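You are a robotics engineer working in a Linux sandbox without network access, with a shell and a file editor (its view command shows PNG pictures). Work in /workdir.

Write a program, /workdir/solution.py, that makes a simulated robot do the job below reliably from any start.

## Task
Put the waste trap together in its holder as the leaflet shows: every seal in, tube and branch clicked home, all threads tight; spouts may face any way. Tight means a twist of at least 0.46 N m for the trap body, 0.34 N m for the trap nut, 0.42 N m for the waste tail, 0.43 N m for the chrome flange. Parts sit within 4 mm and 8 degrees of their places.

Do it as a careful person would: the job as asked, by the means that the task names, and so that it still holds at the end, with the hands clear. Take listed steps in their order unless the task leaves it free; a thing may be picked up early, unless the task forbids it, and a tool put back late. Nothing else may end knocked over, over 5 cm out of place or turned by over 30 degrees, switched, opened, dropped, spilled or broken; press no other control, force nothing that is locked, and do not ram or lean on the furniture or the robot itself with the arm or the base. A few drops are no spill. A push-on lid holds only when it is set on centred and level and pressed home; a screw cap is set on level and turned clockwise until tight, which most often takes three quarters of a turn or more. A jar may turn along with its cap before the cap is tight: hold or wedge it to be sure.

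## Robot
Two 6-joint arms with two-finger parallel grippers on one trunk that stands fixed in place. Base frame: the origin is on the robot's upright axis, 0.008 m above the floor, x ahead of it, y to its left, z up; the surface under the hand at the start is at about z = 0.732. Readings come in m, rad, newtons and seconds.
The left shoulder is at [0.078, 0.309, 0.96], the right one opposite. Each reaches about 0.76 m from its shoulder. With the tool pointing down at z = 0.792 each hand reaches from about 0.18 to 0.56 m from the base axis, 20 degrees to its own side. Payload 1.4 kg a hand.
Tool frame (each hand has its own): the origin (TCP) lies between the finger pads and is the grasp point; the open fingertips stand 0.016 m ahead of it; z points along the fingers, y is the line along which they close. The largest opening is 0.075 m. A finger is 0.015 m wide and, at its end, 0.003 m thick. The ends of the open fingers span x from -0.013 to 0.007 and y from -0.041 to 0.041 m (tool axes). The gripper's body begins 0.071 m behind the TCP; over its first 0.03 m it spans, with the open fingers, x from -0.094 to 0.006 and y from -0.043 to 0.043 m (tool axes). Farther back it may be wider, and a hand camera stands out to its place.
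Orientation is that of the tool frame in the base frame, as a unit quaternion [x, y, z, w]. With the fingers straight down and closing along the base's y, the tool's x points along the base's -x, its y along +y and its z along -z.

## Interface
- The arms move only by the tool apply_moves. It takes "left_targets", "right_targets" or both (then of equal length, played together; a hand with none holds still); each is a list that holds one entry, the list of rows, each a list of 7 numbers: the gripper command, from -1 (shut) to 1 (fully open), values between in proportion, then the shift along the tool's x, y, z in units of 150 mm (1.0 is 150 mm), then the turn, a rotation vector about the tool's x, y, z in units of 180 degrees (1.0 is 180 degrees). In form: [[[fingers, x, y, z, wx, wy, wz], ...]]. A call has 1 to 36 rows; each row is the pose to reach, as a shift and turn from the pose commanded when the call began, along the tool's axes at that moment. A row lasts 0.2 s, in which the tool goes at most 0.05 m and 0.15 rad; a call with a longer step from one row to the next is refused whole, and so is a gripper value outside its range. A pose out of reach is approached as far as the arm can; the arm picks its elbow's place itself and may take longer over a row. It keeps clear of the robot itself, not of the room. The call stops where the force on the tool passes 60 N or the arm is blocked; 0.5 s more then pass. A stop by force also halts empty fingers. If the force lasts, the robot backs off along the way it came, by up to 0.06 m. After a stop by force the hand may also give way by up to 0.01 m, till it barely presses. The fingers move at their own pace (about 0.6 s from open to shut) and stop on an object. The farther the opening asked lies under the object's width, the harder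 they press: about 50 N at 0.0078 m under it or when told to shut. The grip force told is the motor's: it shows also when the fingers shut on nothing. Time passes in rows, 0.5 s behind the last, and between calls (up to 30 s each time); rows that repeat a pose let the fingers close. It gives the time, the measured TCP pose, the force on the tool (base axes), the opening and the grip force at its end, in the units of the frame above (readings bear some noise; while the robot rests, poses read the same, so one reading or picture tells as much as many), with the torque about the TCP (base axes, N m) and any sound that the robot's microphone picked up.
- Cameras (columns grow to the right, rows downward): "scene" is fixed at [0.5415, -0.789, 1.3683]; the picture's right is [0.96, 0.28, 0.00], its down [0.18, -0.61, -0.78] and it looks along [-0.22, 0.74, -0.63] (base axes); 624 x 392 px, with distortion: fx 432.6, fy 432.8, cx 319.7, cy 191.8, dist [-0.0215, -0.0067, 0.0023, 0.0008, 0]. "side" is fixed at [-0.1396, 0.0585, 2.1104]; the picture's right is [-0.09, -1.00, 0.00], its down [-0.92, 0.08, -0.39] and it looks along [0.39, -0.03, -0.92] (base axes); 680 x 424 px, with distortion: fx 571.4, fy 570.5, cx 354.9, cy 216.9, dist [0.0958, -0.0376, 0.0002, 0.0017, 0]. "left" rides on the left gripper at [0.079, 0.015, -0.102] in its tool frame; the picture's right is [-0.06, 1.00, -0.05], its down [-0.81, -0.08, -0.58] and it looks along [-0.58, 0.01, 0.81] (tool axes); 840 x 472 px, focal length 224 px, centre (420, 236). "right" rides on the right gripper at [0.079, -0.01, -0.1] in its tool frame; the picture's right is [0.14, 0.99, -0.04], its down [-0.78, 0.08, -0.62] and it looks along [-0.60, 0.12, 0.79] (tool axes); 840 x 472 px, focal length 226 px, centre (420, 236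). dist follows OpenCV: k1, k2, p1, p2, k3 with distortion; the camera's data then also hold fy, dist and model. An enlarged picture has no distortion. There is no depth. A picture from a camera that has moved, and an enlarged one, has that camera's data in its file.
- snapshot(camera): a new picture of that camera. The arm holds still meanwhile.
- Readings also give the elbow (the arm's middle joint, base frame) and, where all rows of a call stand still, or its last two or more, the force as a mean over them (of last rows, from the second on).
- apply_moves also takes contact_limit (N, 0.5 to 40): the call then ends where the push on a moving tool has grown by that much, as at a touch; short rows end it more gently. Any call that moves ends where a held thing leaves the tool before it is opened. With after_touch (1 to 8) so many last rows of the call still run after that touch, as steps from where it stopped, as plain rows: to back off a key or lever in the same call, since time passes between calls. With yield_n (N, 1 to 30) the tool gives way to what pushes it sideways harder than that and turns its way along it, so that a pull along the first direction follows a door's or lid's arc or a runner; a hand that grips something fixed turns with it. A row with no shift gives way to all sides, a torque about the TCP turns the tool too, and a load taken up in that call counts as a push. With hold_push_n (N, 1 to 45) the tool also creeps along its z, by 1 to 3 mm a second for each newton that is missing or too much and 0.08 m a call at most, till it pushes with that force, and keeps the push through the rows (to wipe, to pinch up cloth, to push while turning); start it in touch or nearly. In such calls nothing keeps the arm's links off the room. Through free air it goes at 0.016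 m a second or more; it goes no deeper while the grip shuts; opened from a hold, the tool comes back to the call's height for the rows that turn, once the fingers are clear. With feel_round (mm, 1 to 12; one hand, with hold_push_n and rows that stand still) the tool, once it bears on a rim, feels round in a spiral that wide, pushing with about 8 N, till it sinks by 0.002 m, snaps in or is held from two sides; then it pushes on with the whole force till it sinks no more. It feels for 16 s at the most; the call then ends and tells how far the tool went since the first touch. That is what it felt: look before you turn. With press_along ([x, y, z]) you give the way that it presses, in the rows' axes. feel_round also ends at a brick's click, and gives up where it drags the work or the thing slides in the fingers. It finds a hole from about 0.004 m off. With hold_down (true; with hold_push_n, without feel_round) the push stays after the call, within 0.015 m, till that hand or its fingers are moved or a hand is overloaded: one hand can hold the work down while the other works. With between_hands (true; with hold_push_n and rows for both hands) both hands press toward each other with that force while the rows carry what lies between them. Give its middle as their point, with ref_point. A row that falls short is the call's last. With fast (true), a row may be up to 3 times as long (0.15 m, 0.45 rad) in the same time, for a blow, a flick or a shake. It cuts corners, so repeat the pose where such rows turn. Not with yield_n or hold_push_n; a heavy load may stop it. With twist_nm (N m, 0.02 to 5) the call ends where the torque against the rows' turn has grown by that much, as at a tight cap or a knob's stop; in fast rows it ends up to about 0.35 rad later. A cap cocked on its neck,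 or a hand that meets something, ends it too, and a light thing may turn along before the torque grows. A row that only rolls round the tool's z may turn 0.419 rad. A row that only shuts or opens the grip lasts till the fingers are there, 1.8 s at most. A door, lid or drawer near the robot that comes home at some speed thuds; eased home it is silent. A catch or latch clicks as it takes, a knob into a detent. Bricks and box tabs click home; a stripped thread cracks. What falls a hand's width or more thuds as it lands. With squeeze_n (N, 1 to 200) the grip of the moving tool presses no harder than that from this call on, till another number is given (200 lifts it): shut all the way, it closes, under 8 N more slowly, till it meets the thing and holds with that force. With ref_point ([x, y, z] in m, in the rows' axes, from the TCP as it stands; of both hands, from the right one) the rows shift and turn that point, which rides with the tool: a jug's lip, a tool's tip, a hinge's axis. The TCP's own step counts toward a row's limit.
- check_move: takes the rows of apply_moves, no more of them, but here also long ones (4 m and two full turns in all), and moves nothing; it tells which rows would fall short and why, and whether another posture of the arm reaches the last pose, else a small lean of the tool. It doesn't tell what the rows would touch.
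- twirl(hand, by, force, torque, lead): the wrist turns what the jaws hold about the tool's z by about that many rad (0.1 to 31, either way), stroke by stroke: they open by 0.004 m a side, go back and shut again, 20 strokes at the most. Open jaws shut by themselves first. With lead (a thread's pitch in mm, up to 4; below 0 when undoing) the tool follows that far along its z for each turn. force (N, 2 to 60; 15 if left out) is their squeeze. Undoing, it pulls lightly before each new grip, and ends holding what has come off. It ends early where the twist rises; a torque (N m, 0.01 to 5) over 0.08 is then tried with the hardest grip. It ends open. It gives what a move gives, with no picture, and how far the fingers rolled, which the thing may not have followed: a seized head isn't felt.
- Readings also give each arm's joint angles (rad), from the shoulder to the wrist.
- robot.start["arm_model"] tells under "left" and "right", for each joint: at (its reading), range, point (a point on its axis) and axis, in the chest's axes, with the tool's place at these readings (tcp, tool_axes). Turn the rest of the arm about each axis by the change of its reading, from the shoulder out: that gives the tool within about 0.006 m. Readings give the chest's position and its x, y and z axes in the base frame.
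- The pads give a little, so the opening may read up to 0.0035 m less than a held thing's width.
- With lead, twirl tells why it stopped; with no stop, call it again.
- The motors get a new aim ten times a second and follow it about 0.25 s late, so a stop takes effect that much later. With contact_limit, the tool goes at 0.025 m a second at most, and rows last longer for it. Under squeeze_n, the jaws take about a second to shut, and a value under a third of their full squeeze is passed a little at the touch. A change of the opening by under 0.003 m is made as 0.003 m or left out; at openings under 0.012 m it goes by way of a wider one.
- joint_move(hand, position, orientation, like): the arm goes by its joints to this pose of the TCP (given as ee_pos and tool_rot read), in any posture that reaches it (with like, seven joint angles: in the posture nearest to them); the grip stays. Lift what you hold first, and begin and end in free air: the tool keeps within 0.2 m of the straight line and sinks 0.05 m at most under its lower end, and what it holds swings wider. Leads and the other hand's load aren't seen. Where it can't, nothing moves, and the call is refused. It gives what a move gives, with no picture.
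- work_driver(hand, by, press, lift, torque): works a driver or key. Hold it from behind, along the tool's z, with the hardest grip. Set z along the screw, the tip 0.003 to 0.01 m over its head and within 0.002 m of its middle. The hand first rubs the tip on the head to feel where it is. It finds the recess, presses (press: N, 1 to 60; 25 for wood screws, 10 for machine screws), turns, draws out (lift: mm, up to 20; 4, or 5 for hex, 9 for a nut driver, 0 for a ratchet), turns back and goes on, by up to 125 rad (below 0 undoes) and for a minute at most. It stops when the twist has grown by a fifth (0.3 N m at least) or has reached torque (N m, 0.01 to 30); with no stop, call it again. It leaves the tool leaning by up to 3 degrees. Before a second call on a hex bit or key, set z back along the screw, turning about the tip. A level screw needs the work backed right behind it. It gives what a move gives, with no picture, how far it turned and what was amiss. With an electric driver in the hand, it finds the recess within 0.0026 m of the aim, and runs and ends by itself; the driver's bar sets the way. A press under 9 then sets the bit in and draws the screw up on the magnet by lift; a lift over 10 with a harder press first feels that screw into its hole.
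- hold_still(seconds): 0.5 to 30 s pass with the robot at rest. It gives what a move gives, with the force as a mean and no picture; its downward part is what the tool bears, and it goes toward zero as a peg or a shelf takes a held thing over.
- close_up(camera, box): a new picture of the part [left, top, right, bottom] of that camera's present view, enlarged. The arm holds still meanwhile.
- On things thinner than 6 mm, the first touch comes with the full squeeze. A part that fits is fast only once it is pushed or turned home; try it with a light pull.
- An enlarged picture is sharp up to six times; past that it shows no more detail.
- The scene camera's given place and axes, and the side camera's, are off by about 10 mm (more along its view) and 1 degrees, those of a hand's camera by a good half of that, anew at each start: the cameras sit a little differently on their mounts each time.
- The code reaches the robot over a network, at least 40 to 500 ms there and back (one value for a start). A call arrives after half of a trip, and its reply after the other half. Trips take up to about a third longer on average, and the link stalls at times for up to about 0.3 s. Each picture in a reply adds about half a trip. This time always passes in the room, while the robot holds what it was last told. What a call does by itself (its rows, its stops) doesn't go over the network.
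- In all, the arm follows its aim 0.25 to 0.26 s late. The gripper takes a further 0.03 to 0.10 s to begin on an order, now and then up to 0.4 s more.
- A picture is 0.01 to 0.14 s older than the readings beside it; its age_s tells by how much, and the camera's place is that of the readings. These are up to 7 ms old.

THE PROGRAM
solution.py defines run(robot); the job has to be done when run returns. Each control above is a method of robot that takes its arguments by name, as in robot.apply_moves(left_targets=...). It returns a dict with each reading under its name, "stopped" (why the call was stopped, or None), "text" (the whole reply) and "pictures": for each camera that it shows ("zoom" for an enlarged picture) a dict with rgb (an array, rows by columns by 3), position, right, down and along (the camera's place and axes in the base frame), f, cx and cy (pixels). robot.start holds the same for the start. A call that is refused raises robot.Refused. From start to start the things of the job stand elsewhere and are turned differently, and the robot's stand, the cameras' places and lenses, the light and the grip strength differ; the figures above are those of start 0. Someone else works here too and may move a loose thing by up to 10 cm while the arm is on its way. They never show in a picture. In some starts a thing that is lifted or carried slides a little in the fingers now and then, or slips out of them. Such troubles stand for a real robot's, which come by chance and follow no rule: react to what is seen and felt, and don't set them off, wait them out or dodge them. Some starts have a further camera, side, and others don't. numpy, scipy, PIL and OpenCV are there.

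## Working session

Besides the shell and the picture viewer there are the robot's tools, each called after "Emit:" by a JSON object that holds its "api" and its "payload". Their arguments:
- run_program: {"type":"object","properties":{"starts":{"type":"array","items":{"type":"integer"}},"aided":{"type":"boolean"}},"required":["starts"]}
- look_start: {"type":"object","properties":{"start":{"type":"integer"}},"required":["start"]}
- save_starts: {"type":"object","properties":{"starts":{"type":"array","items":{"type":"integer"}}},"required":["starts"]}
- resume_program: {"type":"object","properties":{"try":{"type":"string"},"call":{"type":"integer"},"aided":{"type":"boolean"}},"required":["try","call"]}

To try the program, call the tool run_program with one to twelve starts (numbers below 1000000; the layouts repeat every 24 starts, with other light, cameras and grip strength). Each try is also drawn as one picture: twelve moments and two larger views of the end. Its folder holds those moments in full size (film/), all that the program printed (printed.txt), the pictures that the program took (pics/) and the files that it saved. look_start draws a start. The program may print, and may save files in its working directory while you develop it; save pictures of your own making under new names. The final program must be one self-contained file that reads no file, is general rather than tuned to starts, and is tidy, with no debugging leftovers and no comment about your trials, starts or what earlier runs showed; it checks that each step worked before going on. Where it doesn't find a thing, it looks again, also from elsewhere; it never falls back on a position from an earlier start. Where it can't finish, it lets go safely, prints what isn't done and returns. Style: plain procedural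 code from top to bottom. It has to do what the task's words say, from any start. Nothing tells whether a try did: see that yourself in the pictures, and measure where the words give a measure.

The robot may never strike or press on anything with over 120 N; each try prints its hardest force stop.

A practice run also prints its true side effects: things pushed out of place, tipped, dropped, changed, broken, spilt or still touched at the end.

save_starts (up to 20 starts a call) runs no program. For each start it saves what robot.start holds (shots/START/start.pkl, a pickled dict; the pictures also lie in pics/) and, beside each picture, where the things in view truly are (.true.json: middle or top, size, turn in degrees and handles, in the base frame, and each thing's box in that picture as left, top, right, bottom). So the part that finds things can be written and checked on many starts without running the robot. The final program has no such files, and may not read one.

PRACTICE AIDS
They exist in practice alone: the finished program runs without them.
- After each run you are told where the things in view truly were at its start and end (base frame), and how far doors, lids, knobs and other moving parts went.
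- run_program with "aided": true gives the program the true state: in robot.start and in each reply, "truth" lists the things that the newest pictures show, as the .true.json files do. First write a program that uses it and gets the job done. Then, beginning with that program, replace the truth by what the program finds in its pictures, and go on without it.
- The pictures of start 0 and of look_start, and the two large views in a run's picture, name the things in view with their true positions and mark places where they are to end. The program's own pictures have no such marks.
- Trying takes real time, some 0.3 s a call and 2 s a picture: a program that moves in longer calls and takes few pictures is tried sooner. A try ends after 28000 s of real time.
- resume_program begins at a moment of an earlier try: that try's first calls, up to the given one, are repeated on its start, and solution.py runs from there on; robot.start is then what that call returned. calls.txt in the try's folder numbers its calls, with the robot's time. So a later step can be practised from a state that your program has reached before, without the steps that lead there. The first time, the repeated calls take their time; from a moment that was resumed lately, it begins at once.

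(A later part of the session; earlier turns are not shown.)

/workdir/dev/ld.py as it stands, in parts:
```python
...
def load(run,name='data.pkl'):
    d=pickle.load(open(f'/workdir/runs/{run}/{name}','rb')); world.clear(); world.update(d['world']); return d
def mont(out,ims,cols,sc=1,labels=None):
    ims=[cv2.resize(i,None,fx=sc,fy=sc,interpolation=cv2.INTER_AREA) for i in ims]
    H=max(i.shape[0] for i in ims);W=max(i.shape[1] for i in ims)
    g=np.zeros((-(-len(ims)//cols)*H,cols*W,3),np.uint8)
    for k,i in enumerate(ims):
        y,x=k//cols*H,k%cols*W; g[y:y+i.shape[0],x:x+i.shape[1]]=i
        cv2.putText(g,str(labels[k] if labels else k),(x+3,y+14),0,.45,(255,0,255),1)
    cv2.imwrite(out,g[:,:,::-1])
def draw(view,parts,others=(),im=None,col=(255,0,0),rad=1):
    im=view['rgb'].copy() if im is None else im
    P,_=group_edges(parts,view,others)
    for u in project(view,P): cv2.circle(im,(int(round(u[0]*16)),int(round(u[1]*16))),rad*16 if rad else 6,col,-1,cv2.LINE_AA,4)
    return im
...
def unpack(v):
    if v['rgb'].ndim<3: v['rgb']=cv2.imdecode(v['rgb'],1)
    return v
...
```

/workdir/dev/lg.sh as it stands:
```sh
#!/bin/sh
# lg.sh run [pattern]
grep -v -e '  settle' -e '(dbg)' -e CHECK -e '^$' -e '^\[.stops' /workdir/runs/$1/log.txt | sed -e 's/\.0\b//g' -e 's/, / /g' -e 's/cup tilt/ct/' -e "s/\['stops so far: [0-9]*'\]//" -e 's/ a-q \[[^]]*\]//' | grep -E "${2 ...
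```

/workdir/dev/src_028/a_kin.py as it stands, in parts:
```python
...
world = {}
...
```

```bash
cd /workdir && cat dev/dbg.py dev/e12.py; sh dev/lg.sh 031_start2 . 150 | awk '/PICK dip tube left lean 20 0 t 192/,/t 247/' | head -70
```

```text
import pickle, time, os
np.set_printoptions(precision=4, suppress=True, linewidth=170)
DBG = dict(n=0, truth={}, log=None, img=0)
def log(*a):
    if DBG['log'] is None: DBG['log'] = open('log.txt', 'w')
    print(*a, file=DBG['log'], flush=True)
def truth_of(reply): return {t['name']: t for t in reply.get('truth', [])}
def r1(v, k=1, d=1): return np.round(np.asarray(v) * k, d).tolist()
def rep(hand, tag=''):
    r = world['reply']; q = read_joints(hand); p = true_pose(hand)[0]
    if 'trap cup' in world.get('parts', {}): p = p - world['parts']['trap cup']['foot']
    log('#%d' % DBG['n'], tag, hand[0], 'p', r1(p, 1e3), 'a-q', r1(world[hand]['aim'] - q, 1 / DEG), 'F', r[hand + '_ft_force'], 'Tz', r[hand + '_ft_torque'][2], 'g', r1(r[hand + '_finger_gap'], 1e3), r[hand + '_gripper_force'], r.get('sound') or r.get('sounds') or '', (r['stopped'] or '')[:90])
def slim(): return {k: v for k, v in world.items() if k not in ('robot', 'reply', 'filled', 'within')}
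def pack(v, q=None):
    v = {k: x for k, x in v.items() if k not in ('tensor', 'maps', 'cache')}
    v['rgb'] = cv2.imencode('.png', v['rgb'])[1] if q is None else cv2.imencode('.jpg', v['rgb'], [cv2.IMWRITE_JPEG_QUALITY, q, cv2.IMWRITE_JPEG_SAMPLING_FACTOR, cv2.IMWRITE_JPEG_SAMPLING_FACTOR_444])[1]
    return v
def checkpoint(tag):
    pickle.dump((DBG['n'], slim()), open('ck%d.pkl' % DBG['n'], 'wb')); log('CHECKPOINT', DBG['n'], tag)
def restore(robot, path):
    DBG['n'], w = pickle.load(open(path, 'rb')); world.clear(); world.update(w); world.update(robot=robot, reply=robot.start); world.setdefault('missing', set())
_call = call
def call(control, **a):
    DBG['calls'] = DBG.get('calls', 0) + 1; assert DBG['calls'] < DBG.get('max', 400)
    r = _call(control, **a); DBG['n'] += 1; DBG['truth'].update(truth_of(r))
    for l in r.get('text', '').split('\n'):
        if control not in ('close_up', 'snapshot') and l and not l.startswith(('left', 'right', 'chest', 'time_s', 'stops so far')): log('#%d TEXT' % DBG['n'], l[:DBG.get('w', 90)])
    return r
_measure = measure
def measure(parts, view, others=(), *a, **k):
    out, share = _measure(parts, view, others, *a, **k); os.makedirs('m', exist_ok=True); DBG['img'] += 1
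    pickle.dump(dict(view=pack(view, 93), before=parts, after=out, others=others, share=share, truth=dict(DBG['truth']), args=(a, k)), open('m/%03d_%d.pkl' % (DBG['n'], DBG['img']), 'wb'))
    if DBG.get('verbose', 1): log('  measure', DBG['n'], parts[-1]['name'], 'moved', r1(middle_of(out[-1]) - middle_of(parts[-1]), 1e3), 'tilt', r1(out[-1]['axis'][:2], 1 / DEG), 'share %.2f' % share)
    return out, share
def rel(name):
    T = DBG['truth']
    if name not in T or name not in SEATS or 'trap cup' not in T or SEATS[name][0] not in T: return ''
    base = SEATS[name][0]
    return 'T %s t%s ct%s' % (r1(tpos(name)[0] - tpos(base)[0] - height_of(base) / MM * UP, 1, 0), T[name]['tilt'], T[base]['tilt'])
_settle = settle
def settle(hand, q, *a, **k):
    n = DBG['n']; F = turn(-q[0] * UP); e0 = miss(hand, q); r = _settle(hand, q, *a, **k); log('  settle', DBG['n'] - n, r1(F @ e0, -1e3), r1(F @ miss(hand, q), -1e3)); return r
def sounds():
    return [l[:120] for l in world['reply']['text'].split('\n') if not l.startswith(('left', 'right', 'chest', 'time_s', 'stopped'))] or ''
def dbg_look(hand, name, tag):
    rep(hand, tag); part = held_part(hand) if world[hand]['load'] else seated(name); measure([part], look_at_joint(hand, part), upper_stack(), 2 * MM, 2 * MM); log('   ', rel(name), 'cup tilt', DBG['truth']['trap cup']['tilt'])
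_see_joint = see_joint
def see_joint(hand):
    _see_joint(hand); n = world[hand]['load']['name']; h = held_part(hand); o = h['foot'] + MOUTHS.get(n, 0) * h['axis'] - rim_for(n)
    log('#%d joint' % DBG['n'], r1(o, 1e3), round(askew(h) / DEG), 'F', r1(reading(hand, 'ft_force'), 1, 0), 'ax', r1(stack_axis()[:2], 1 / DEG), rel(n))
_locate_ring = locate_ring
def locate_ring(part, view, others, *a, **k):
    out, share = _locate_ring(part, view, others, *a, **k); os.makedirs('m', exist_ok=True); DBG['img'] += 1
    pickle.dump(dict(view=pack(view, 93), before=[part], after=[out], others=others, share=share, truth=dict(DBG['truth']), ring=rim_for(part['name'])), open('m/%03d_%d.pkl' % (DBG['n'], DBG['img']), 'wb'))
    return out, share
def yaws(): return 'yaws %s' % [DBG['truth'].get(n, {}).get('yaw') for n in ('trap cup', 'hose branch') if n in world['fitted']]
_pick = pick
def pick(hand, load):
    log('#%d PICK' % DBG['n'], load['name'], hand, 'lean %d' % round(load['lean'] / DEG), load['side'], 't %d' % world['reply']['time_s']); _pick(hand, load); l = world[hand]['load']
    log('#%d picked' % DBG['n'], 'gap', r1(reading(hand, 'finger_gap'), 1e3), 'off', r1(middle_of(l) - middle_of(load), 1e3), r1(l['axis'] - load['axis'], 1 / DEG))
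def tpos(name):
    T = DBG['truth']; t = T[name]; c = np.array(t['centre'], float)
    if name in SPOUTS: c = c - heading(t['yaw'] * DEG) * (t['size'][0] - t['size'][1]) / 2
    return (c - height_of(name) / 2 * UP - T['trap cup']['centre'] + 0.026 * UP) / MM, t['tilt']
_print = print
def print(*a, **k):
    if 'file' in k: _print(*a, **k)
    else: log('#%d ERR' % DBG['n'], *a)
_fit = fit
def fit(name):
    try: _fit(name)
    finally: log('RESULT', name, rel(name), 'seat', SEATS[name][1], 't %d' % world['reply']['time_s'], time.strftime('%H:%M:%S'))
    checkpoint(name)
def dbg_joint(hand):
    keep = dict(world['parts']), world[hand]['load']; log('   (dbg)'); see_joint(hand); world['parts'], world[hand]['load'] = keep
def dbg_views(views):
    pickle.dump(([pack(v, 93) for v in views], slim(), dict(DBG['truth'])), open('views%d.pkl' % DBG['n'], 'wb'))
def begin(robot):
    s = int(os.getcwd().split('start')[-1]); wake(robot); DBG['truth'].update(truth_of(robot.start)); f = '/workdir/dev/sv/%d.pkl' % s
    if os.path.exists(f):
        w = pickle.load(open(f, 'rb'))[1]; world.update({k: w[k] for k in ('board', 'parts', 'bars')})
        for h in HANDS: world[h]['fit'] = w[h]['fit']; go(h, [park_joints(h)], gap=.05)
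    else:
        survey(); pickle.dump((0, slim()), open('sv.pkl', 'wb'))
    log('BEGIN', time.strftime('%H:%M:%S')); return s
if 'run' in globals():
    _run = run
    def run(robot):
        import traceback
        try: _run(robot)
        except Exception: log('CRASH', traceback.format_exc()); _print('CRASH')
        log('FINAL', {n.split()[0 if n in RINGS else -1]: rel(n) for n in SEATS if n in world['fitted']})
_survey = survey
def survey():
    s = int(os.getcwd().split('start')[-1]); f = '/workdir/dev/sv/%d.pkl' % s
    DBG.update(max=1300, verbose=0, w=200); DBG['truth'].update(truth_of(world['reply']))
    if os.path.exists(f):
        w = pickle.load(open(f, 'rb'))[1]; world.update({k: w[k] for k in ('board', 'parts', 'bars')})
        for h in HANDS: world[h]['fit'] = w[h]['fit']; go(h, [park_joints(h)], gap=.05)
    else:
        views = _survey(); pickle.dump((0, slim()), open('sv.pkl', 'wb')); dbg_views(views)
        T = DBG['truth']; log('SURVEY', {n: (round(float(np.linalg.norm((middle_of(p) - T[n]['centre'])[:2])) * 1e3), round(float(p['score']), 2)) for n, p in world['parts'].items() if n in T}, 'lacking', [n for n in SECTIONS if n not in world['parts']])
    log('BEGIN', time.strftime('%H:%M:%S')); checkpoint('survey')
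#114 PICK dip tube left lean 20 0 t 192
#121 picked gap 30.9 off [0.9 -0.6 -0.9] [-0.4 1 0.1]
#123 joint [-0.7 -3.3 25.8] 14 F [0 -1 -1] ax [0.9 0.3] T [-10 2 24] t165 ct0
#126 joint [3.5 -2.5 8.9] 14 F [-1 1 -1] ax [0.9 0.3] T [-5 2 6] t166 ct0
#130 started? 0 [1.1 -7] askew 2 T [1 -1 -9] t179 ct0 T [0 0 -12] t0 ct0
    press aim -14 at -20.4 aside 1.4 push 0 [0.8 -1.1 -0.1] T [-1 -0 -22] t179 ct0
    press aim -27.4 at -26.1 aside 2 push 0 [-0.3 0.6 2.3] T [-1 -0 -28] t179 ct0
    click push 4 [0 0.5 3.9] T [-1 -0 -28] t179 ct0
    click push 8 [-0.5 0.5 9.1] T [-1 -0 -28] t179 ct0
    click push 12 [-1.1 0.1 12.6] T [-1 -0 -28] t179 ct0
    click push 16 [0.1 -1.5 15.3] T [-1 -0 -28] t179 ct0
    click push 20 [-1 2.1 20.7] T [-1 -0 -27] t180 ct0
    click push 24 [0 0.1 20.9] T [-1 -0 -27] t180 ct0
    click push 28 [0 -0.1 22.1] T [-1 -0 -27] t180 ct0
#140 ERR Mishap: the dip tube did not click.
#141 PICK dip tube left lean 20 0 t 228
#148 picked gap 30.9 off [0.1 0 1.6] [0 0 0]
    click push 4 [-0.3 0.2 4.2] T [-1 1 -28] t179 ct0
    click push 8 [1.2 -0.2 11.1] T [-1 -0 -28] t179 ct0
    click push 12 [0.6 -0.1 13.7] T [-1 1 -28] t179 ct0
    click push 16 [-0.3 -0.5 15] T [-1 1 -27] t180 ct0
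    click push 20 [-0.4 0 18.4] T [-1 1 -27] t180 ct0
    click push 24 [0.6 -0.2 20.6] T [-1 1 -27] t180 ct0
    click push 28 [1.4 -0.5 21.8] T [-1 0 -27] t180 ct0
#156 ERR Mishap: the dip tube did not click.
#157 PICK dip tube left lean 20 0 t 247
```

```bash
cd /workdir && cat dev/sm.py dev/raw.py dev/ld.py; for s in 0 5; do echo == $s; sh dev/lg.sh 031_start$s . 150 | awk '/PICK black/{c++} c==1' | head -24; done
```

```text
# show measurements: sm.py run cols scale [first last]
exec(open('/workdir/dev/ld.py').read())
run=sys.argv[1]; lo,hi=(int(sys.argv[4]),int(sys.argv[5])) if len(sys.argv)>5 else (0,9999); pick=set(map(int,sys.argv[4].split(','))) if len(sys.argv)==5 else None
ck=sorted(glob.glob(f'/workdir/runs/{run}/ck*.pkl'))+sorted(glob.glob('/workdir/runs/*_%s/ck*.pkl'%run.split('_')[1])); world.update(pickle.load(open(ck[0],'rb'))[1])
ims={};lab={}
for f in sorted(glob.glob(f'/workdir/runs/{run}/m/*.pkl'),key=lambda f:int(f.split('_')[-1][:-4])):
    n=int(os.path.basename(f).split('_')[0])
    if not lo<=n<=hi or (pick and n not in pick): continue
    d=pickle.load(open(f,'rb')); v=unpack(d['view'])
    ims[n]=draw(v,d['after'],d['others'],ims.get(n),col=(255,0,0) if n not in ims else (0,0,255)); lab[n]=lab.get(n,str(n))+' %.2f'%d['share']
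mont('/workdir/dev/a.png',list(ims.values()),int(sys.argv[2]),float(sys.argv[3]),list(lab.values()))
# raw pictures: raw.py cols scale run:n[,n..] ...
exec(open('/workdir/dev/ld.py').read())
ims=[];lab=[]
for a in sys.argv[3:]:
    run,ns=a.split(':')
    for n in ns.split(','):
        f=sorted(glob.glob(f'/workdir/runs/{run}/m/{int(n):03d}_*.pkl'))[0]
        ims.append(unpack(pickle.load(open(f,'rb'))['view'])['rgb']); lab.append(run+':'+n)
mont('/workdir/dev/a.png',ims,int(sys.argv[1]),float(sys.argv[2]),lab)
import glob,pickle,sys,os
for _f in sorted(glob.glob('/workdir/src/[a-y]_*.py')): exec(compile(open(_f).read(),_f,'exec'))
np.set_printoptions(precision=3,suppress=True,linewidth=200)
def load(run,name='data.pkl'):
    d=pickle.load(open(f'/workdir/runs/{run}/{name}','rb')); world.clear(); world.update(d['world']); return d
def mont(out,ims,cols,sc=1,labels=None):
    ims=[cv2.resize(i,None,fx=sc,fy=sc,interpolation=cv2.INTER_AREA) for i in ims]
    H=max(i.shape[0] for i in ims);W=max(i.shape[1] for i in ims)
    g=np.zeros((-(-len(ims)//cols)*H,cols*W,3),np.uint8)
    for k,i in enumerate(ims):
        y,x=k//cols*H,k%cols*W; g[y:y+i.shape[0],x:x+i.shape[1]]=i
        cv2.putText(g,str(labels[k] if labels else k),(x+3,y+14),0,.45,(255,0,255),1)
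    cv2.imwrite(out,g[:,:,::-1])
def draw(view,parts,others=(),im=None,col=(255,0,0),rad=1):
    im=view['rgb'].copy() if im is None else im
    P,_=group_edges(parts,view,others)
    for u in project(view,P): cv2.circle(im,(int(round(u[0]*16)),int(round(u[1]*16))),rad*16 if rad else 6,col,-1,cv2.LINE_AA,4)
    return im
def tsolid(t):
    c=np.array([*t['centre'][:2],t['foot_top_z'][0]])
    if t['name'] in('trap body','hose branch','overflow collar'): c=c-heading(t['yaw']*DEG)*(t['size'][0]-t['size'][1])/2
    return solid(t['name'],c)
def unpack(v):
    if v['rgb'].ndim<3: v['rgb']=cv2.imdecode(v['rgb'],1)
    return v
sys.path.insert(0,'/workdir/dev'); import truth as TR, time
def survey_data(s):
    d=load(f'008_start{s}'); f=pickle.load(open(f'/workdir/runs/008_start{s}/fit.pkl','rb'))
    for h in HANDS: world[h]['fit']=f[h]
    T=TR.truth(s); T.update(d['truth'])
    return [locate_camera(unpack(v)) for v in d['views']],T
def rigid(A,B,scale=False):
    a,b=A.mean(0),B.mean(0); U,S,Vt=np.linalg.svd((B-b).T@(A-a)); D=np.eye(len(a)); D[-1,-1]=np.linalg.det(U@Vt); R=U@D@Vt
    k=(S*np.diag(D)).sum()/((A-a)**2).sum() if scale else 1
    return k*R,b-k*R@a
def top_map(views,parts,area=None):
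    area=world['board']['area'] if area is None else area; z=board_height()+.014
    w=view_weights(views,area,z)**2; w/=w.sum(0)+1e-6; im=np.uint8(sum(a[...,None]*from_above(v,v['rgb'],area,z) for v,a in zip(views,w)))
    u=lambda p:tuple(int(x) for x in np.round((p[:2]-area[0])/CELL)[::-1])
    for p in parts:
        if abs(p['axis'][2])>.7: cv2.circle(im,u(p['foot']),int(radius_of(p['name'])/CELL)+2,(255,0,255),1)
        else: cv2.line(im,u(p['foot']),u(p['foot']+p['axis']*height_of(p['name'])),(255,0,0),2)
        if p['spout'].any(): cv2.line(im,u(p['foot']),u(p['foot']+.05*p['spout']),(255,0,0),2)
        if 'bar' in p: cv2.line(im,u(p['foot']-.035*p['bar']),u(p['foot']+.035*p['bar']),(255,0,0),1)
        cv2.putText(im,p['name'].split()[0 if p['name'] in RINGS else -1][:4]+'%.0f'%(100*p.get('score',0)),u(middle_of(p)+[.045,-.035,0]),0,.5,(255,255,0),1)
    return im
def found(s):
    world.clear(); world.update(pickle.load(open(f'/workdir/runs/008_start{s}/world.pkl','rb')))
    world['bars']=[p for p in world['parts'].values() if p['name'] in RINGS]
    for h in HANDS: world[h]['load']=None
== 0
#2 PICK black cup seal right lean 20 -1 t 4
#9 picked gap 3.2 off [-2.1 1.2 0.9] [0.2 -0 -0.1]
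#11 joint [2 -6.3 31.5] 6 F [-2 -1 -0] ax [0.6 -0.3] T [0 -7 32] t7 ct0
#15 joint [-2.4 -2.3 7.7] 8 F [-0 -0 -0] ax [1.4 -0.2] T [-2 -3 7] t8 ct0
#17 joint [0.9 -1.3 7.2] 8 F [-0 -1 1] ax [1.3 0.2] T [1 -2 6] t8 ct0
#20 joint [2.8 -1.2 0.9] 7 F [-0 0 1] ax [1.3 -0.3] T [2 -2 1] t8 ct0
#25 joint [2.8 -0.6 2] 7 F [0 0 -1] ax [1.3 -0.3] T [2 -1 2] t8 ct0
#29 joint [-1 -1.9 3.3] 7 F [0 -0 0] ax [1.5 -0.3] T [0 -2 2] t8 ct0
#31 joint [0.2 0.8 3.4] 8 F [-1 -0 0] ax [1.4 -0.3] T [0 1 2] t8 ct0
#34 joint [1.2 -1.3 4.9] 8 F [-1 0 0] ax [1.3 0] T [2 -1 4] t8 ct0
#37 joint [-0.1 -0.9 1.3] 8 F [-2 -1 -0] ax [1.4 -0.3] T [1 -1 0] t8 ct0
#41 joint [1.8 -1.3 0.9] 7 F [-1 -1 -0] ax [1.2 -0.4] T [2 -1 0] t8 ct0
#43 joint [-0.9 0.4 -1] 8 F [-3 -2 1] ax [1.5 -0.3] T [0 0 -2] t8 ct0
#45 on trap black cup seal [([0.3 -8.7] 2 -0.71) ([0.4 -12.1] 3 -0.74)] T [-7 10 -9] t48 ct0
#45 ERR Mishap: the black cup seal does not sit in its place.
#48 on trap black cup seal [([9.1 -9.8] 39 0.84) ([9.5 -9.7] 35 0.77)] T [-7 10 -9] t48 ct0
== 5
#2 PICK black cup seal left lean 30 1 t 4
#9 picked gap 1.6 off [-1.8 -1.3 0.2] [0.5 -1.8 -0.3]
#11 joint [5.5 1.3 30.4] 7 F [-2 1 -0] ax [0.7 0.2] T [2 2 32] t7 ct0
#17 joint [2.3 2.1 1] 9 F [1 0 -1] ax [1.5 0] T [-4 3 5] t8 ct0
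#20 joint [2.1 2.4 5.8] 9 F [0 0 -0] ax [1.4 0] T [-6 3 11] t9 ct0
#22 joint [1.8 1.1 5.1] 10 F [1 0 1] ax [1.2 -0.3] T [-7 2 11] t9 ct0
#27 joint [-0.2 0.5 0.7] 10 F [-0 -1 -0] ax [1.1 0.1] T [-8 1 6] t9 ct0
#30 joint [-0.1 1.9 1.8] 10 F [1 -1 0] ax [1.3 0.1] T [-7 3 6] t9 ct0
#32 joint [0.1 -1.4 -1.1] 7 F [-1 2 0] ax [0.6 -0] T [-8 -1 3] t6 ct0
#34 on trap black cup seal [([7 -4.2] 28 0.87) ([7 -4.1] 28 0.85)] T [-8 -1 -5] t29 ct0
#34 ERR Mishap: the black cup seal does not sit in its place.
```

```bash
cd /workdir && cat src/h_plan.py
```

```text
# ---------------------------------------------------------------- keeping clear of things

# Spheres (x, y, z, radius) in mm along the tool's axes; a finger's y counts from its pad.
FINGER_SPHERES = np.array([(x, radius - 0.3, z, radius) for z, radius, xs in [
    (14.5, 1.5, (5, 0, -5)), (8, 2.5, (4.5, -4, -11)), (0, 3.5, (3.5, -7, -17)), (-12, 5, (2.5, -12, -26)),
    (-28, 9, (0, -19, -38)), (-48, 13, (-3, -28, -53)), (-70, 15, (-5, -40, -72))] for x in xs]) * MM
HAND_SPHERES = np.array([(-19, 20, -90, 30), (-19, -20, -90, 30), (-69, 20, -90, 30), (-69, -20, -90, 30), (-44, 0, -125, 46),
                         (-44, 0, -166, 48), (20, 0, -120, 24), (50, 0, -114, 22)]) * MM


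def load_spheres(load):
    name, (first, second) = load["name"], across_axes(load["axis"])
    angles, size = np.arange(10)[:, None] * np.pi / 5, min(6 * MM, height_of(name) / 2)
    rim = (radius_of(name) - size) * (np.cos(angles) * first + np.sin(angles) * second)
    spheres = [np.c_[load["foot"] + rim + height * load["axis"], np.full(10, size)] for height in (size, height_of(name) - size)]
    return np.vstack(spheres + [np.r_[foot + axis * (length - radius / 2), 1.2 * radius] for foot, axis, radius, length in cylinders_of(load)[1:]])


def box_distance(points, half):
    outside = np.abs(points) - half
    return np.linalg.norm(np.maximum(outside, 0), axis=-1) + np.minimum(outside.max(-1), 0)


def room_distance(points, ignore):
    """Distance from the parts, their bars, the holder, the leaflet, what stands beside the board, and the robot's trunk."""
    board, along = world["board"], world["board"]["axes"][:, 1]
    shapes = [shape for part in world["parts"].values() for shape in cylinders_of(part)[part["name"] in ignore:]]
    for ring_place in world["bars"]:
        half = radius_of(ring_place["name"]) + 5 * MM
        shapes.append((ring_place["foot"] - 6 * MM * UP - half * along, along, 7.5 * MM, 2 * half))
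    local = (points - board["centre"]) @ board["axes"]
    far, aside, high = local[..., 0], np.abs(local[..., 1]), local[..., 2]
    nearest = np.minimum.reduce([
        box_distance(local - [0.0425, 0, 0], [0.05, 0.05, 0.016]),
        np.maximum.reduce([0.47 * (high + 0.011) - 0.88 * (far - 0.194), aside - 0.25, high - 0.27]),
        np.maximum.reduce([0.8 * high - 0.6 * (far - 0.21), 0.2 - far, high - 0.27]),
        np.maximum.reduce([0.85 * (high - 0.015) - 0.53 * (aside - 0.405), 0.405 - aside, -0.12 - far, high - 0.2]),
        box_distance(points - [0, 0, 0.82], [0.172, 0.47, 0.043])])
    for shape in shapes:
        nearest = np.minimum(nearest, cylinder_distance(points, *shape))
    return nearest


def clearance(hand, q, gap, load=None, ignore=()):
    """How near the arm at joint angles q, and what it holds, come to anything."""
    position, axes, joints = arm_at(hand, q)
    finger = FINGER_SPHERES + [0, gap / 2, 0, 0]
    low = np.vstack([finger, finger * [1, -1, 1, 1]] + ([load_spheres(load)] if load else []))
    lens, frame = world[hand]["mount"]
    camera = [np.r_[lens + world[hand]["fit"][6:9] * MM - behind * frame[:, 2], 18 * MM] for behind in (7 * MM, 26 * MM)]
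    local = np.vstack([low, HAND_SPHERES, *camera])
    forearm = np.array([[0, 0, 1, 0], [0, 0.25, 0.75, 0], [0, 0.5, 0.5, 0]]) @ joints
    centres = np.concatenate([position[..., None, :] + local[:, :3] @ np.swapaxes(axes, -1, -2), forearm], -2)
    radii = np.r_[local[:, 3], 0.05, 0.045, 0.045]
    over_board = centres[..., 2] - board_height() - radii
    over_board[..., :len(low)] = 5 * (over_board[..., :len(low)] + 6 * MM)  # fingers and load may come down to the board
    return np.minimum(room_distance(centres, ignore) - radii, over_board).min(-1)


def free_path(hand, goal, gap):
    """Waypoints to true joint angles that keep clear of everything."""
    start, state, rng = true_joints(hand), world[hand], np.random.default_rng(0)

    def free(q):
        return clearance(hand, q, max(gap, state["gap"]), state["load"])

    def raised(q, count):
        position, axes, _ = arm_at(hand, q)
        shifts = rng.uniform(0.01, 0.2, (count, 1)) * UP - rng.uniform(-0.02, 0.16, (count, 1)) * heading(q[0])
        return joints_for(hand, position + shifts, np.broadcast_to(axes, (count, 3, 3)))

    def costs(vias):
        corners = np.concatenate([np.broadcast_to(start, vias[:, :1].shape), vias, np.broadcast_to(goal, vias[:, :1].shape)], 1)
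        path = np.concatenate([np.linspace(corners[:, i], corners[:, i + 1], 10 + 8 * (i == 1), axis=1) for i in range(3)], 1)
        places = arm_at(hand, path)[0]
        wanted = np.minimum.reduce([np.full(path.shape[:2], 0.025)] + [
            min(free(end), 0.025) - 0.002 + 0.25 * np.linalg.norm(places - arm_at(hand, end)[0], axis=-1) for end in (start, goal)])
        lacking = np.maximum(wanted - free(path), 0).max(1)
        astray = np.maximum(beyond_board(places) + 0.04, 0).mean(1) * (state["load"] is not None)
        return lacking, 200 * lacking + np.linalg.norm(np.diff(places, axis=1), axis=-1).sum(1) + 10 * astray

    vias = np.linspace(start, goal, 4)[None, 1:3]
    if costs(vias)[0][0] > 0:
        middle = raised((start + goal) / 2, 30)
        vias = np.concatenate([vias, np.stack([middle, (middle + 3 * goal) / 4], 1), np.stack([raised(start, 70), raised(goal, 70)], 1)])
        vias = np.clip(vias, JOINT_LOW + 0.08, JOINT_HIGH - 0.08)
        vias = vias[[costs(vias)[1].argmin()]]
    return [*vias[0], goal]


def travel(hand, goal, gap=None, rest=0):
    gap = world[hand]["gap"] if gap is None else gap
    for _ in range(3):
        if world[hand]["stopped"]:
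            renew_command(hand)
        if not go(hand, free_path(hand, goal, gap), gap=gap, rest=rest):
            return
        rise(hand, 0.04)
    raise RuntimeError(f"something is in the {hand} arm's way")


def park(hand):
    if np.abs(true_joints(hand) - park_joints(hand)).max() > 0.15:
        travel(hand, park_joints(hand))


def nearest_hand(spot):
    return HANDS[int(spot[1] < 0)]


def take_turn(hand):
    """Only one arm is over the board at a time."""
    park(HANDS[hand == "left"])


# ---------------------------------------------------------------- choosing grasps and viewpoints

# Where a part is held: height of the fingertips over its foot, and its width there. Rubber seals are held by the wall.
GRIPS = {name: (height * MM, width * MM) for name, (height, width) in {
    "black cup seal": (-1.2, 3.6), "trap body": (53.5, 41.3), "dip tube": (48, 32), "red pipe seal": (-1.2, 3.4),
    "yellow slip ring": (-4.5, 40), "trap nut": (6, 50.8), "hose branch": (42.5, 41.4), "blue washer": (-5, 51),
    "waste tail": (23, 38.8), "overflow collar": (4, 51), "orange sink seal": (-0.5, 6.9), "chrome flange": (15, 58),
    "basin stopper": (16, 15)}.items()}
RUBBER = ("black cup seal", "red pipe seal", "orange sink seal")
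EITHER_WAY_UP = (*RINGS, "dip tube", "overflow collar")
LEANS = np.r_[-175:50:5, 50:60:2, 60:181:5]  # finest where the arm is at the end of its reach


def opening_for(name):
    return min(FULL_GAP, GRIPS[name][1] + (11 if name in RUBBER else 22) * MM)


def as_held(name, lean, side=0):
    """A part in the tool's frame when the fingers lean by that much against its axis; a seal stands out to one side."""
    axis = np.array([-np.sin(lean), 0, -np.cos(lean)])
    height = GRIPS[name][0] + 6.6 * MM * abs(np.sin(lean)) + 8 * MM * np.cos(lean)
    aside = side * (radius_of(name) - GRIPS[name][1] / 2)
    return dict(solid(name, PINCH - height * axis + [0, aside, 0], axis), lean=lean, side=side)


def ways_to_hold(name, leans):
    return [as_held(name, lean * DEG, side) for lean in leans for side in ((-1, 1) if name in RUBBER else (0,))]


def tilted_to(axis):
    """The shortest turn from upright to the axis."""
    return turn(unit(np.cross(UP, axis) + [1e-9, 0, 0]) * np.arccos(np.clip(axis[2], -1, 1)))


def joints_holding(hand, load, foot, spin, axis=UP):
    """Joint angles that bring a held part to a place; spin is the tool's azimuth about the part's axis."""
    across = unit(np.array([0, 1, 0]) - load["axis"][1] * load["axis"])
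    axes = tilted_to(axis) @ turn(np.multiply.outer(spin, UP)) @ np.array([np.cross(across, load["axis"]), across, load["axis"]])
    position = foot - axes @ load["foot"]
    return joints_for(hand, position, np.broadcast_to(axes, (*position.shape, 3)))


def strain(hand, q, gap, load=None, ignore=()):
    """A cost for joint angles: high near obstacles and joint limits, infinite where the arm cannot be."""
    room = np.minimum(joint_room(q), joint_room(q - world[hand]["fit"][:6] * DEG))
    cost, possible = np.full(room.shape, np.inf), room > 0.03
    if possible.any():
        free, (_, _, bend, _, yaw, roll) = clearance(hand, q[possible], gap, load, ignore), q[possible].T
        cost[possible] = (np.where(free > -2 * MM, 4 * np.exp(-np.maximum(free, -0.01) / (3.5 * MM)), np.inf)
                          + 2 * np.exp(-room[possible] / 0.1) + 3 * np.maximum(1.25 - bend, 0) ** 2 + 0.3 * yaw ** 2 + 0.1 * roll ** 2)
    return cost


SPINS = np.arange(-180, 180, 8) * DEG


def best_spin(hand, load, foot, rise, axis=UP, ignore=(), carried=False):
    """Cost and spin of the best way to hold a part at a place and at some height above it."""
    feet = foot + np.array([0, 0.5, 1])[:, None, None] * rise * UP
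    q = joints_holding(hand, load, feet, SPINS, axis)
    cost = strain(hand, q, opening_for(load["name"]), load if carried else None, (load["name"], *ignore)).max(0)
    return cost.min(), SPINS[cost.argmin()]


def hover_height(part):
    """How far over its grasp the hand first looks at a part."""
    top = box_around(part, 0)[:, 2].max()
    return 0.03 + max(0.0, top - (part["foot"] + GRIPS[part["name"]][0] * part["axis"])[2])


def over_trap(part):
    return np.linalg.norm((middle_of(part) - world["parts"]["trap cup"]["foot"])[:2]) < 0.035


def best_grasp(hand, load, part):
    """The best way to get a part as it lies into this hold: cost, the pose that it is taken to have, and spin."""
    poses = [(0.0, part)]
    if abs(part["axis"][2]) < 0.7:
        poses += [(abs(angle) / 10, moved(part, 0, angle * DEG * UP)) for angle in (-28, -14, 14, 28)]
        if part["name"] in EITHER_WAY_UP:
            poses += [(cost, turned_over(pose)) for cost, pose in poses]
    elif 0 < part["axis"][2] < np.cos(3 * DEG):
        poses.append((np.arccos(part["axis"][2]) / (10 * DEG), moved(part, 0, -turn_vector(tilted_to(part["axis"])))))
    options = []
    for extra, pose in poses:
        sunk = max(0.0, board_height() - box_around(pose, 0)[:, 2].min())
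        cost, spin = best_spin(hand, load, pose["foot"] + sunk * UP, hover_height(pose), pose["axis"],
                               world["fitted"] if over_trap(pose) else ())
        options.append((cost + extra, pose, spin))
    return min(options, key=lambda option: option[0])


def turned_over(part):
    return dict(part, foot=part["foot"] + height_of(part["name"]) * part["axis"], axis=-part["axis"])


def view_from_above(hand, spot, taken=()):
    """Take a wide picture of a spot from a steep and near viewpoint that differs from those of the views taken."""
    rng = np.random.default_rng(len(taken))
    axes = tool_axes(rng.uniform(-np.pi, np.pi, 6000), rng.uniform(-30, 40, 6000) * DEG)
    position = spot + rng.uniform([-0.2, -0.2, 0.11], [0.15, 0.2, 0.2], (6000, 3))
    place, frame = world[hand]["mount"]
    sight = spot - position - axes @ place
    seen = np.einsum("ni,nij->nj", unit(sight), axes @ frame)
    q = joints_for(hand, position, axes)
    usable = (joint_room(q) > 0.12) & (np.abs(seen[:, 0]) < 0.45) & (seen[:, 1] < -0.15) & (seen[:, 1] > -0.5)
    q, sight = q[usable], sight[usable]
    worth = -unit(sight)[:, 2] - 2 * np.linalg.norm(sight, axis=1) - 100 * (clearance(hand, q, world[hand]["gap"]) < 0.02)
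    for view in taken:
        worth -= 0.6 * np.exp(-(np.linalg.norm(unit(sight) - unit(spot - view["place"]), axis=1) / 0.45) ** 2)
    if worth.max(initial=-100) < -50:
        return []
    take_turn(hand)
    travel(hand, q[worth.argmax()], rest=2)
    return [look(hand)]
```

```bash
cd /workdir && python dev/raw.py 3 0.55 031_start0:41,43,45 031_start5:17,32,34 031_start1:396 031_start14:257,302
```

```text
(no output)
```

View /workdir/dev/a.png

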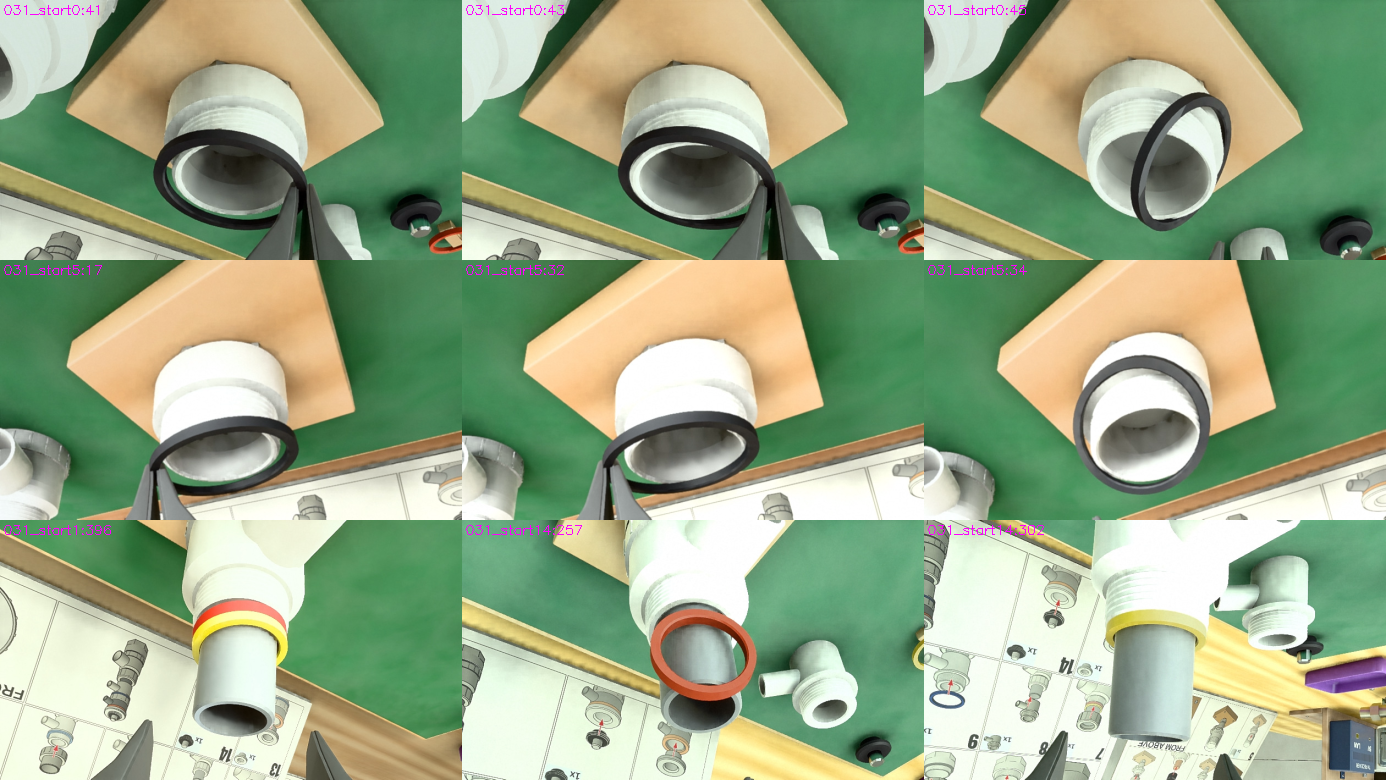

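```bash
cd /workdir && cat > dev/ov.py <<'E'
# overlays: ov.py cols scale run:n[,n..] ...
exec(open('/workdir/dev/ld.py').read())
ims=[];lab=[]
for a in sys.argv[3:]:
    run,ns=a.split(':'); world.update(pickle.load(open(sorted(glob.glob(f'/workdir/runs/{run}/ck*.pkl'))[0],'rb'))[1])
    for n in ns.split(','):
        im=None; l=run[4:]+':'+n
        for f in sorted(glob.glob(f'/workdir/runs/{run}/m/{int(n):03d}_*.pkl'),key=lambda f:int(f.split('_')[-1][:-4]))[:2]:
            d=pickle.load(open(f,'rb')); v=unpack(d['view']); im=draw(v,d['after'],d['others'],im,col=(255,0,0) if im is None else (0,0,255)); l+=' %.2f'%d['share']
        ims.append(im); lab.append(l)
mont('/workdir/dev/a.png',ims,int(sys.argv[1]),float(sys.argv[2]),lab)
E
python dev/ov.py 3 0.55 031_start5:11,17,32 031_start1:396 031_start14:257,302; cat src/e_fit.py
```

```text
def section(name):
    return np.array(SECTIONS[name], float) * MM


def height_of(name):
    return section(name)[:, 1].max()


def radius_of(name):
    return section(name)[:, 0].max()


def solid(name, foot, axis=UP):
    return dict(name=name, foot=np.array(foot, float), axis=np.array(axis, float), spout=np.zeros(3))


def middle_of(part):
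    return part["foot"] + part["axis"] * height_of(part["name"]) / 2


def across_axes(axis):
    first = unit(np.cross(axis, [0.6, 0.8, 0.0] if abs(axis[2]) > 0.5 else UP))
    return first, np.cross(axis, first)


def box_around(part, margin):
    first, second = across_axes(part["axis"])
    angles = np.arange(8)[:, None] * np.pi / 4
    rim = (radius_of(part["name"]) + margin) * (np.cos(angles) * first + np.sin(angles) * second)
    return part["foot"] + np.r_[rim - margin * part["axis"], rim + (height_of(part["name"]) + margin) * part["axis"]]


def cylinders_of(part):
    """Cylinders (foot, axis, radius, length) that enclose a part and its spout."""
    shapes = [(part["foot"], part["axis"], radius_of(part["name"]), height_of(part["name"]))]
    if part["spout"].any():
        height, radius, reach = SPOUTS[part["name"]]
        shapes.append((part["foot"] + height * part["axis"] + 0.02 * part["spout"], part["spout"], radius, reach - 0.02))
    return shapes


def cylinder_distance(points, foot, axis, radius, length):
    offset = points - foot
    along = offset @ axis
    out = np.sqrt(np.maximum(np.einsum("...i,...i", offset, offset) - along ** 2, 0)) - radius
    beyond = np.abs(along - length / 2) - length / 2
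    return np.hypot(np.maximum(out, 0), np.maximum(beyond, 0)) + np.minimum(np.maximum(out, beyond), 0)


# ---------------------------------------------------------------- fitting a part's edges to a picture

def inside_part(part, points):
    filled = world.setdefault("filled", {})
    if part["name"] not in filled:
        corners = np.int32(np.round(section(part["name"]) / (0.1 * MM)))
        filled[part["name"]] = cv2.erode(cv2.fillPoly(np.zeros((800, 400), np.uint8), [corners + 2], 1), np.ones((5, 5))) > 0
    offset = points - part["foot"]
    height = offset @ part["axis"]
    radius = np.sqrt(np.maximum((offset ** 2).sum(-1) - height ** 2, 0))
    return filled[part["name"]][np.clip(height * 1e4 + 2.5, 0, 799).astype(int), np.clip(radius * 1e4 + 2.5, 5, 399).astype(int)]


def behind_hand(view, points):
    position, axes, _ = arm_at(view["hand"], view["q"])
    start = (points - position) @ axes
    way = (view["place"] - position) @ axes - start
    half = view["gap"] / 2
    pieces = [[(0, -side, 0, -half), (0, side, 0.35, half + 0.009), (1, 0, 0, 0.008), (0, 0, 1, 0.017), (-1, 0, 1, 0.019)]
              for side in (-1, 1)]
    pieces.append([(0, 0, 1, -0.055), (1, 0, 0, 0.014), (0, 1, 0, 0.07), (0, -1, 0, 0.07), (-1, 0, 0, 0.1)])
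    hidden = np.zeros(len(points), bool)
    for planes in map(np.array, pieces):
        slope = way @ planes[:, :3].T
        meet = (planes[:, 3] - start @ planes[:, :3].T) / np.where(np.abs(slope) < 1e-9, 1e-9, slope)
        hidden |= np.where(slope < 0, meet, 0).max(1) < np.where(slope >= 0, meet, 1).min(1)
    return hidden


def in_picture(view, points, border=3):
    pixels = project(view, points)
    return ((pixels > border) & (pixels < np.array(view["rgb"].shape[1::-1]) - 1 - border)).all(-1)


def visible_edges(part, view, others=(), spacing=1.5 * MM):
    """Points on the part's rims and flanks that the view can show, and the edges' directions there."""
    corners, axis = section(part["name"]), part["axis"]
    eye = view["place"] - part["foot"]
    toward = unit(eye - (eye @ axis) * axis)
    sideways, points, directions = np.cross(axis, toward), [], []
    for (radius, height), (next_radius, next_height) in zip(corners, np.roll(corners, -1, axis=0)):
        if radius > 0:
            angles = np.linspace(0, 2 * np.pi, int(2 * np.pi * radius / spacing), endpoint=False)[:, None]
            points.append(height * axis + radius * (np.cos(angles) * toward + np.sin(angles) * sideways))
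            directions.append(np.cos(angles) * sideways - np.sin(angles) * toward)
        if radius == next_radius > 0 and next_height - height > 2.5 * MM and eye @ toward > 1.5 * radius:
            heights = np.arange(height + spacing / 4, next_height, spacing / 2)[:, None]
            cos = radius / (eye @ toward)
            for side in (-1, 1):
                points.append(heights * axis + radius * (cos * toward + side * np.sqrt(1 - cos ** 2) * sideways))
                directions.append(axis + 0 * heights)
    points, directions = part["foot"] + np.concatenate(points), np.concatenate(directions)
    keep = in_picture(view, points) & ~behind_hand(view, points)
    points, directions = points[keep], directions[keep]
    lengths = np.r_[np.arange(0.5, 12, 0.7), np.arange(12, 90, 1.5)][:, None, None] * MM
    sight = points + lengths * unit(view["place"] - points)
    keep = ~np.any([inside_part(thing, sight).any(0) for thing in (part, *others)], axis=0)
    return points[keep], directions[keep]


def edge_normals(view, points, directions):
    along = unit(project(view, points + 0.1 * MM * directions) - project(view, points))
    return along[..., ::-1] * [1, -1]


def edge_tensor(rgb, blur):
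    """Products of the colour gradients, (xx, xy, yy) per pixel, in units of the picture's grain."""
    smooth = cv2.GaussianBlur(np.float32(rgb), (0, 0), blur)
    dx, dy = cv2.Scharr(smooth, -1, 1, 0) / 32, cv2.Scharr(smooth, -1, 0, 1) / 32
    tensor = np.stack([(dx * dx).sum(-1), (dx * dy).sum(-1), (dy * dy).sum(-1)], -1)
    return tensor / np.float32(4 * np.median(tensor[::3, ::3, 0] + tensor[::3, ::3, 2]) + 2.0)


def edge_strength(tensor, normals):
    x, y = normals[..., 0], normals[..., 1]
    across = tensor[..., 0] * x * x + 2 * tensor[..., 1] * x * y + tensor[..., 2] * y * y
    along = tensor[..., 0] + tensor[..., 2] - across
    return np.maximum(np.sqrt(np.maximum(across, 0)) - 1.5 * np.sqrt(np.maximum(along, 0)), 0)


def nearest_edges(view, pixels, normals, reach):
    """For each point, how many pixels along its normal the likeliest edge lies, and how clear that is."""
    if "tensor" not in view:
        view["tensor"] = edge_tensor(view["rgb"], 0.9)
    steps = np.arange(-np.ceil(reach) - 1, np.ceil(reach) + 1.5, 0.5)
    spots = np.float32(pixels[:, None] + steps[:, None] * normals[:, None])
    strength = edge_strength(cv2.remap(view["tensor"], spots, None, cv2.INTER_LINEAR), normals[:, None])
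    before, here, after = strength[:, :-2], strength[:, 1:-1], strength[:, 2:]
    clear = np.where((here >= before) & (here > after), here / (here + 2), 0)
    rows, best = np.arange(len(pixels)), (clear * np.exp(-0.7 * (steps[1:-1] / reach) ** 2)).argmax(1)
    before, here, after = before[rows, best], here[rows, best], after[rows, best]
    return steps[1:-1][best] + 0.25 * np.clip((after - before) / np.maximum(2 * here - before - after, 1e-6), -1, 1), clear[rows, best]


def pixels_per_metre(view, point):
    return view["f"] / ((point - view["place"]) @ view["axes"][:, 2])


def moved(part, shift, rotation=np.zeros(3), pivot=None):
    pivot, matrix = middle_of(part) if pivot is None else pivot, turn(rotation)
    return dict(part, foot=pivot + shift + matrix @ (part["foot"] - pivot), axis=matrix @ part["axis"], spout=matrix @ part["spout"])


def edge_maps(view, shrink):
    """For twelve directions, how much clearer than its surroundings an edge is at each pixel of the shrunk picture."""
    small = cv2.resize(view["rgb"], None, fx=shrink, fy=shrink, interpolation=cv2.INTER_AREA)
    tensor, maps = edge_tensor(small, 0.8), []
    for angle in np.arange(12) * np.pi / 12:
        strength = edge_strength(tensor, np.float32([np.cos(angle), np.sin(angle)]))
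        strength = strength / (strength + 2)
        maps.append(cv2.GaussianBlur(strength, (0, 0), 0.8) - cv2.GaussianBlur(strength, (0, 0), 5))
    return maps


def direction_bins(view, points, directions):
    normals = edge_normals(view, points, directions)
    return np.round(np.arctan2(normals[..., 1], normals[..., 0]) * 12 / np.pi).astype(int) % 12


def rough_shift(view, points, directions, sideways, depth):
    """The shift of some edges, within the limits across and along the view, that best covers the picture's edges."""
    if len(points) < 10:
        return np.zeros(3)
    centre = points.mean(0)
    shrink = min(1.0, 2000 / pixels_per_metre(view, centre))
    reach = int(sideways * shrink * pixels_per_metre(view, centre)) + 1
    maps = [np.pad(one, reach + 40) for one in edge_maps(view, shrink)]
    last_pixel = np.array(maps[0].shape[::-1]) - 2 * reach - 1
    bins, offsets = direction_bins(view, points, directions), np.arange(-reach, reach + 1)
    likely = 1 - 0.2 * (offsets[:, None] ** 2 + offsets ** 2) / reach ** 2
    line, best = unit(centre - view["place"]), (-np.inf, np.zeros(3))
    for farther in np.linspace(-depth, depth, 2 * int(depth / (0.012 * np.linalg.norm(centre - view["place"]))) + 3):
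        pixels = np.round((project(view, points + farther * line) + 0.5) * shrink - 0.5).astype(int) + 40
        total = np.zeros_like(likely)
        for (column, row), direction in zip(np.clip(pixels, 0, last_pixel), bins):
            total += maps[direction][row:row + len(offsets), column:column + len(offsets)]
        total *= likely * (1 - 0.1 * (farther / depth) ** 2)
        row, column = np.unravel_index(total.argmax(), total.shape)
        if total.max() > best[0]:
            there = centre + farther * line
            across = view["axes"][:, :2] @ offsets[[column, row]] / (shrink * pixels_per_metre(view, there))
            best = (total.max(), farther * line + across)
    return best[1]


def fit_edges(sightings, pivot, shift_spread, tilt_spread, reaches=(1.5, 1.0, 0.7, 0.5, 0.4)):
    """Shift and turn about the pivot that bring edges (view, points, directions) onto those in the pictures.

    The third result is the share of the edges that were found.
    """
    spread, total = np.r_[np.broadcast_to(shift_spread, 3), np.broadcast_to(tilt_spread, 3)], np.zeros(6)
    sightings = [sighting for sighting in sightings if len(sighting[1]) >= 10]
    if not sightings:
        return total[:3], total[3:], 0.0
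    for reach in reaches:
        matrix, slopes, misses, weights = turn(total[3:]), [], [], []
        for view, points, directions in sightings:
            levers, scale = (points - pivot) @ matrix.T, pixels_per_metre(view, pivot)
            points = pivot + total[:3] + levers
            pixels, normals = project(view, points), edge_normals(view, points, directions @ matrix.T)
            miss, clear = nearest_edges(view, pixels, normals, max(reach * MM * scale, 1.0 + reach))
            slope = np.transpose([((project(view, points + 1e-5 * e) - pixels) * normals).sum(1) * 1e5 for e in np.eye(3)])
            blur = max(0.35 * reach * MM * scale, 0.5)
            slopes.append(np.c_[slope, np.cross(levers, slope)] / blur)
            misses.append(miss / blur)
            weights.append(clear)
        slopes, misses, weights, step = np.concatenate(slopes), np.concatenate(misses), np.concatenate(weights), np.zeros(6)
        for _ in range(4):
            weighted = slopes * (0.3 * weights / (1 + (misses - slopes @ step) ** 2) ** 2)[:, None]
            step = np.linalg.solve(weighted.T @ slopes + np.diag(spread ** -2.0), weighted.T @ misses - total / spread ** 2)
        total += step
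    return total[:3], total[3:], float(np.mean(np.minimum(2 * weights, 1) * (np.abs(misses - slopes @ step) < 1.5)))


def group_edges(parts, view, others, spacing=1.5 * MM):
    edges = [visible_edges(part, view, [p for p in (*parts, *others) if p is not part], spacing) for part in parts]
    return np.concatenate([e[0] for e in edges]), np.concatenate([e[1] for e in edges])


def refine(parts, views, others=(), shift_spread=5 * MM, tilt_spread=0.5 * DEG, **options):
    """Move a rigid group of parts onto the edges in the views. Returns it and the share of its edges that were found."""
    pivot = middle_of(parts[-1])
    sightings = [(view, *group_edges(parts, view, others)) for view in views]
    shift, rotation, share = fit_edges(sightings, pivot, shift_spread, tilt_spread, **options)
    return [moved(part, shift, rotation, pivot) for part in parts], share


def measure(parts, view, others=(), sideways=8 * MM, depth=8 * MM, tilt_spread=0.5 * DEG):
    """Find a rigid group of parts near where it is expected in a view."""
    shift = rough_shift(view, *group_edges(parts, view, others, 2 * MM), sideways, depth)
    return refine([moved(part, shift) for part in parts], [view], others, tilt_spread=tilt_spread)
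```

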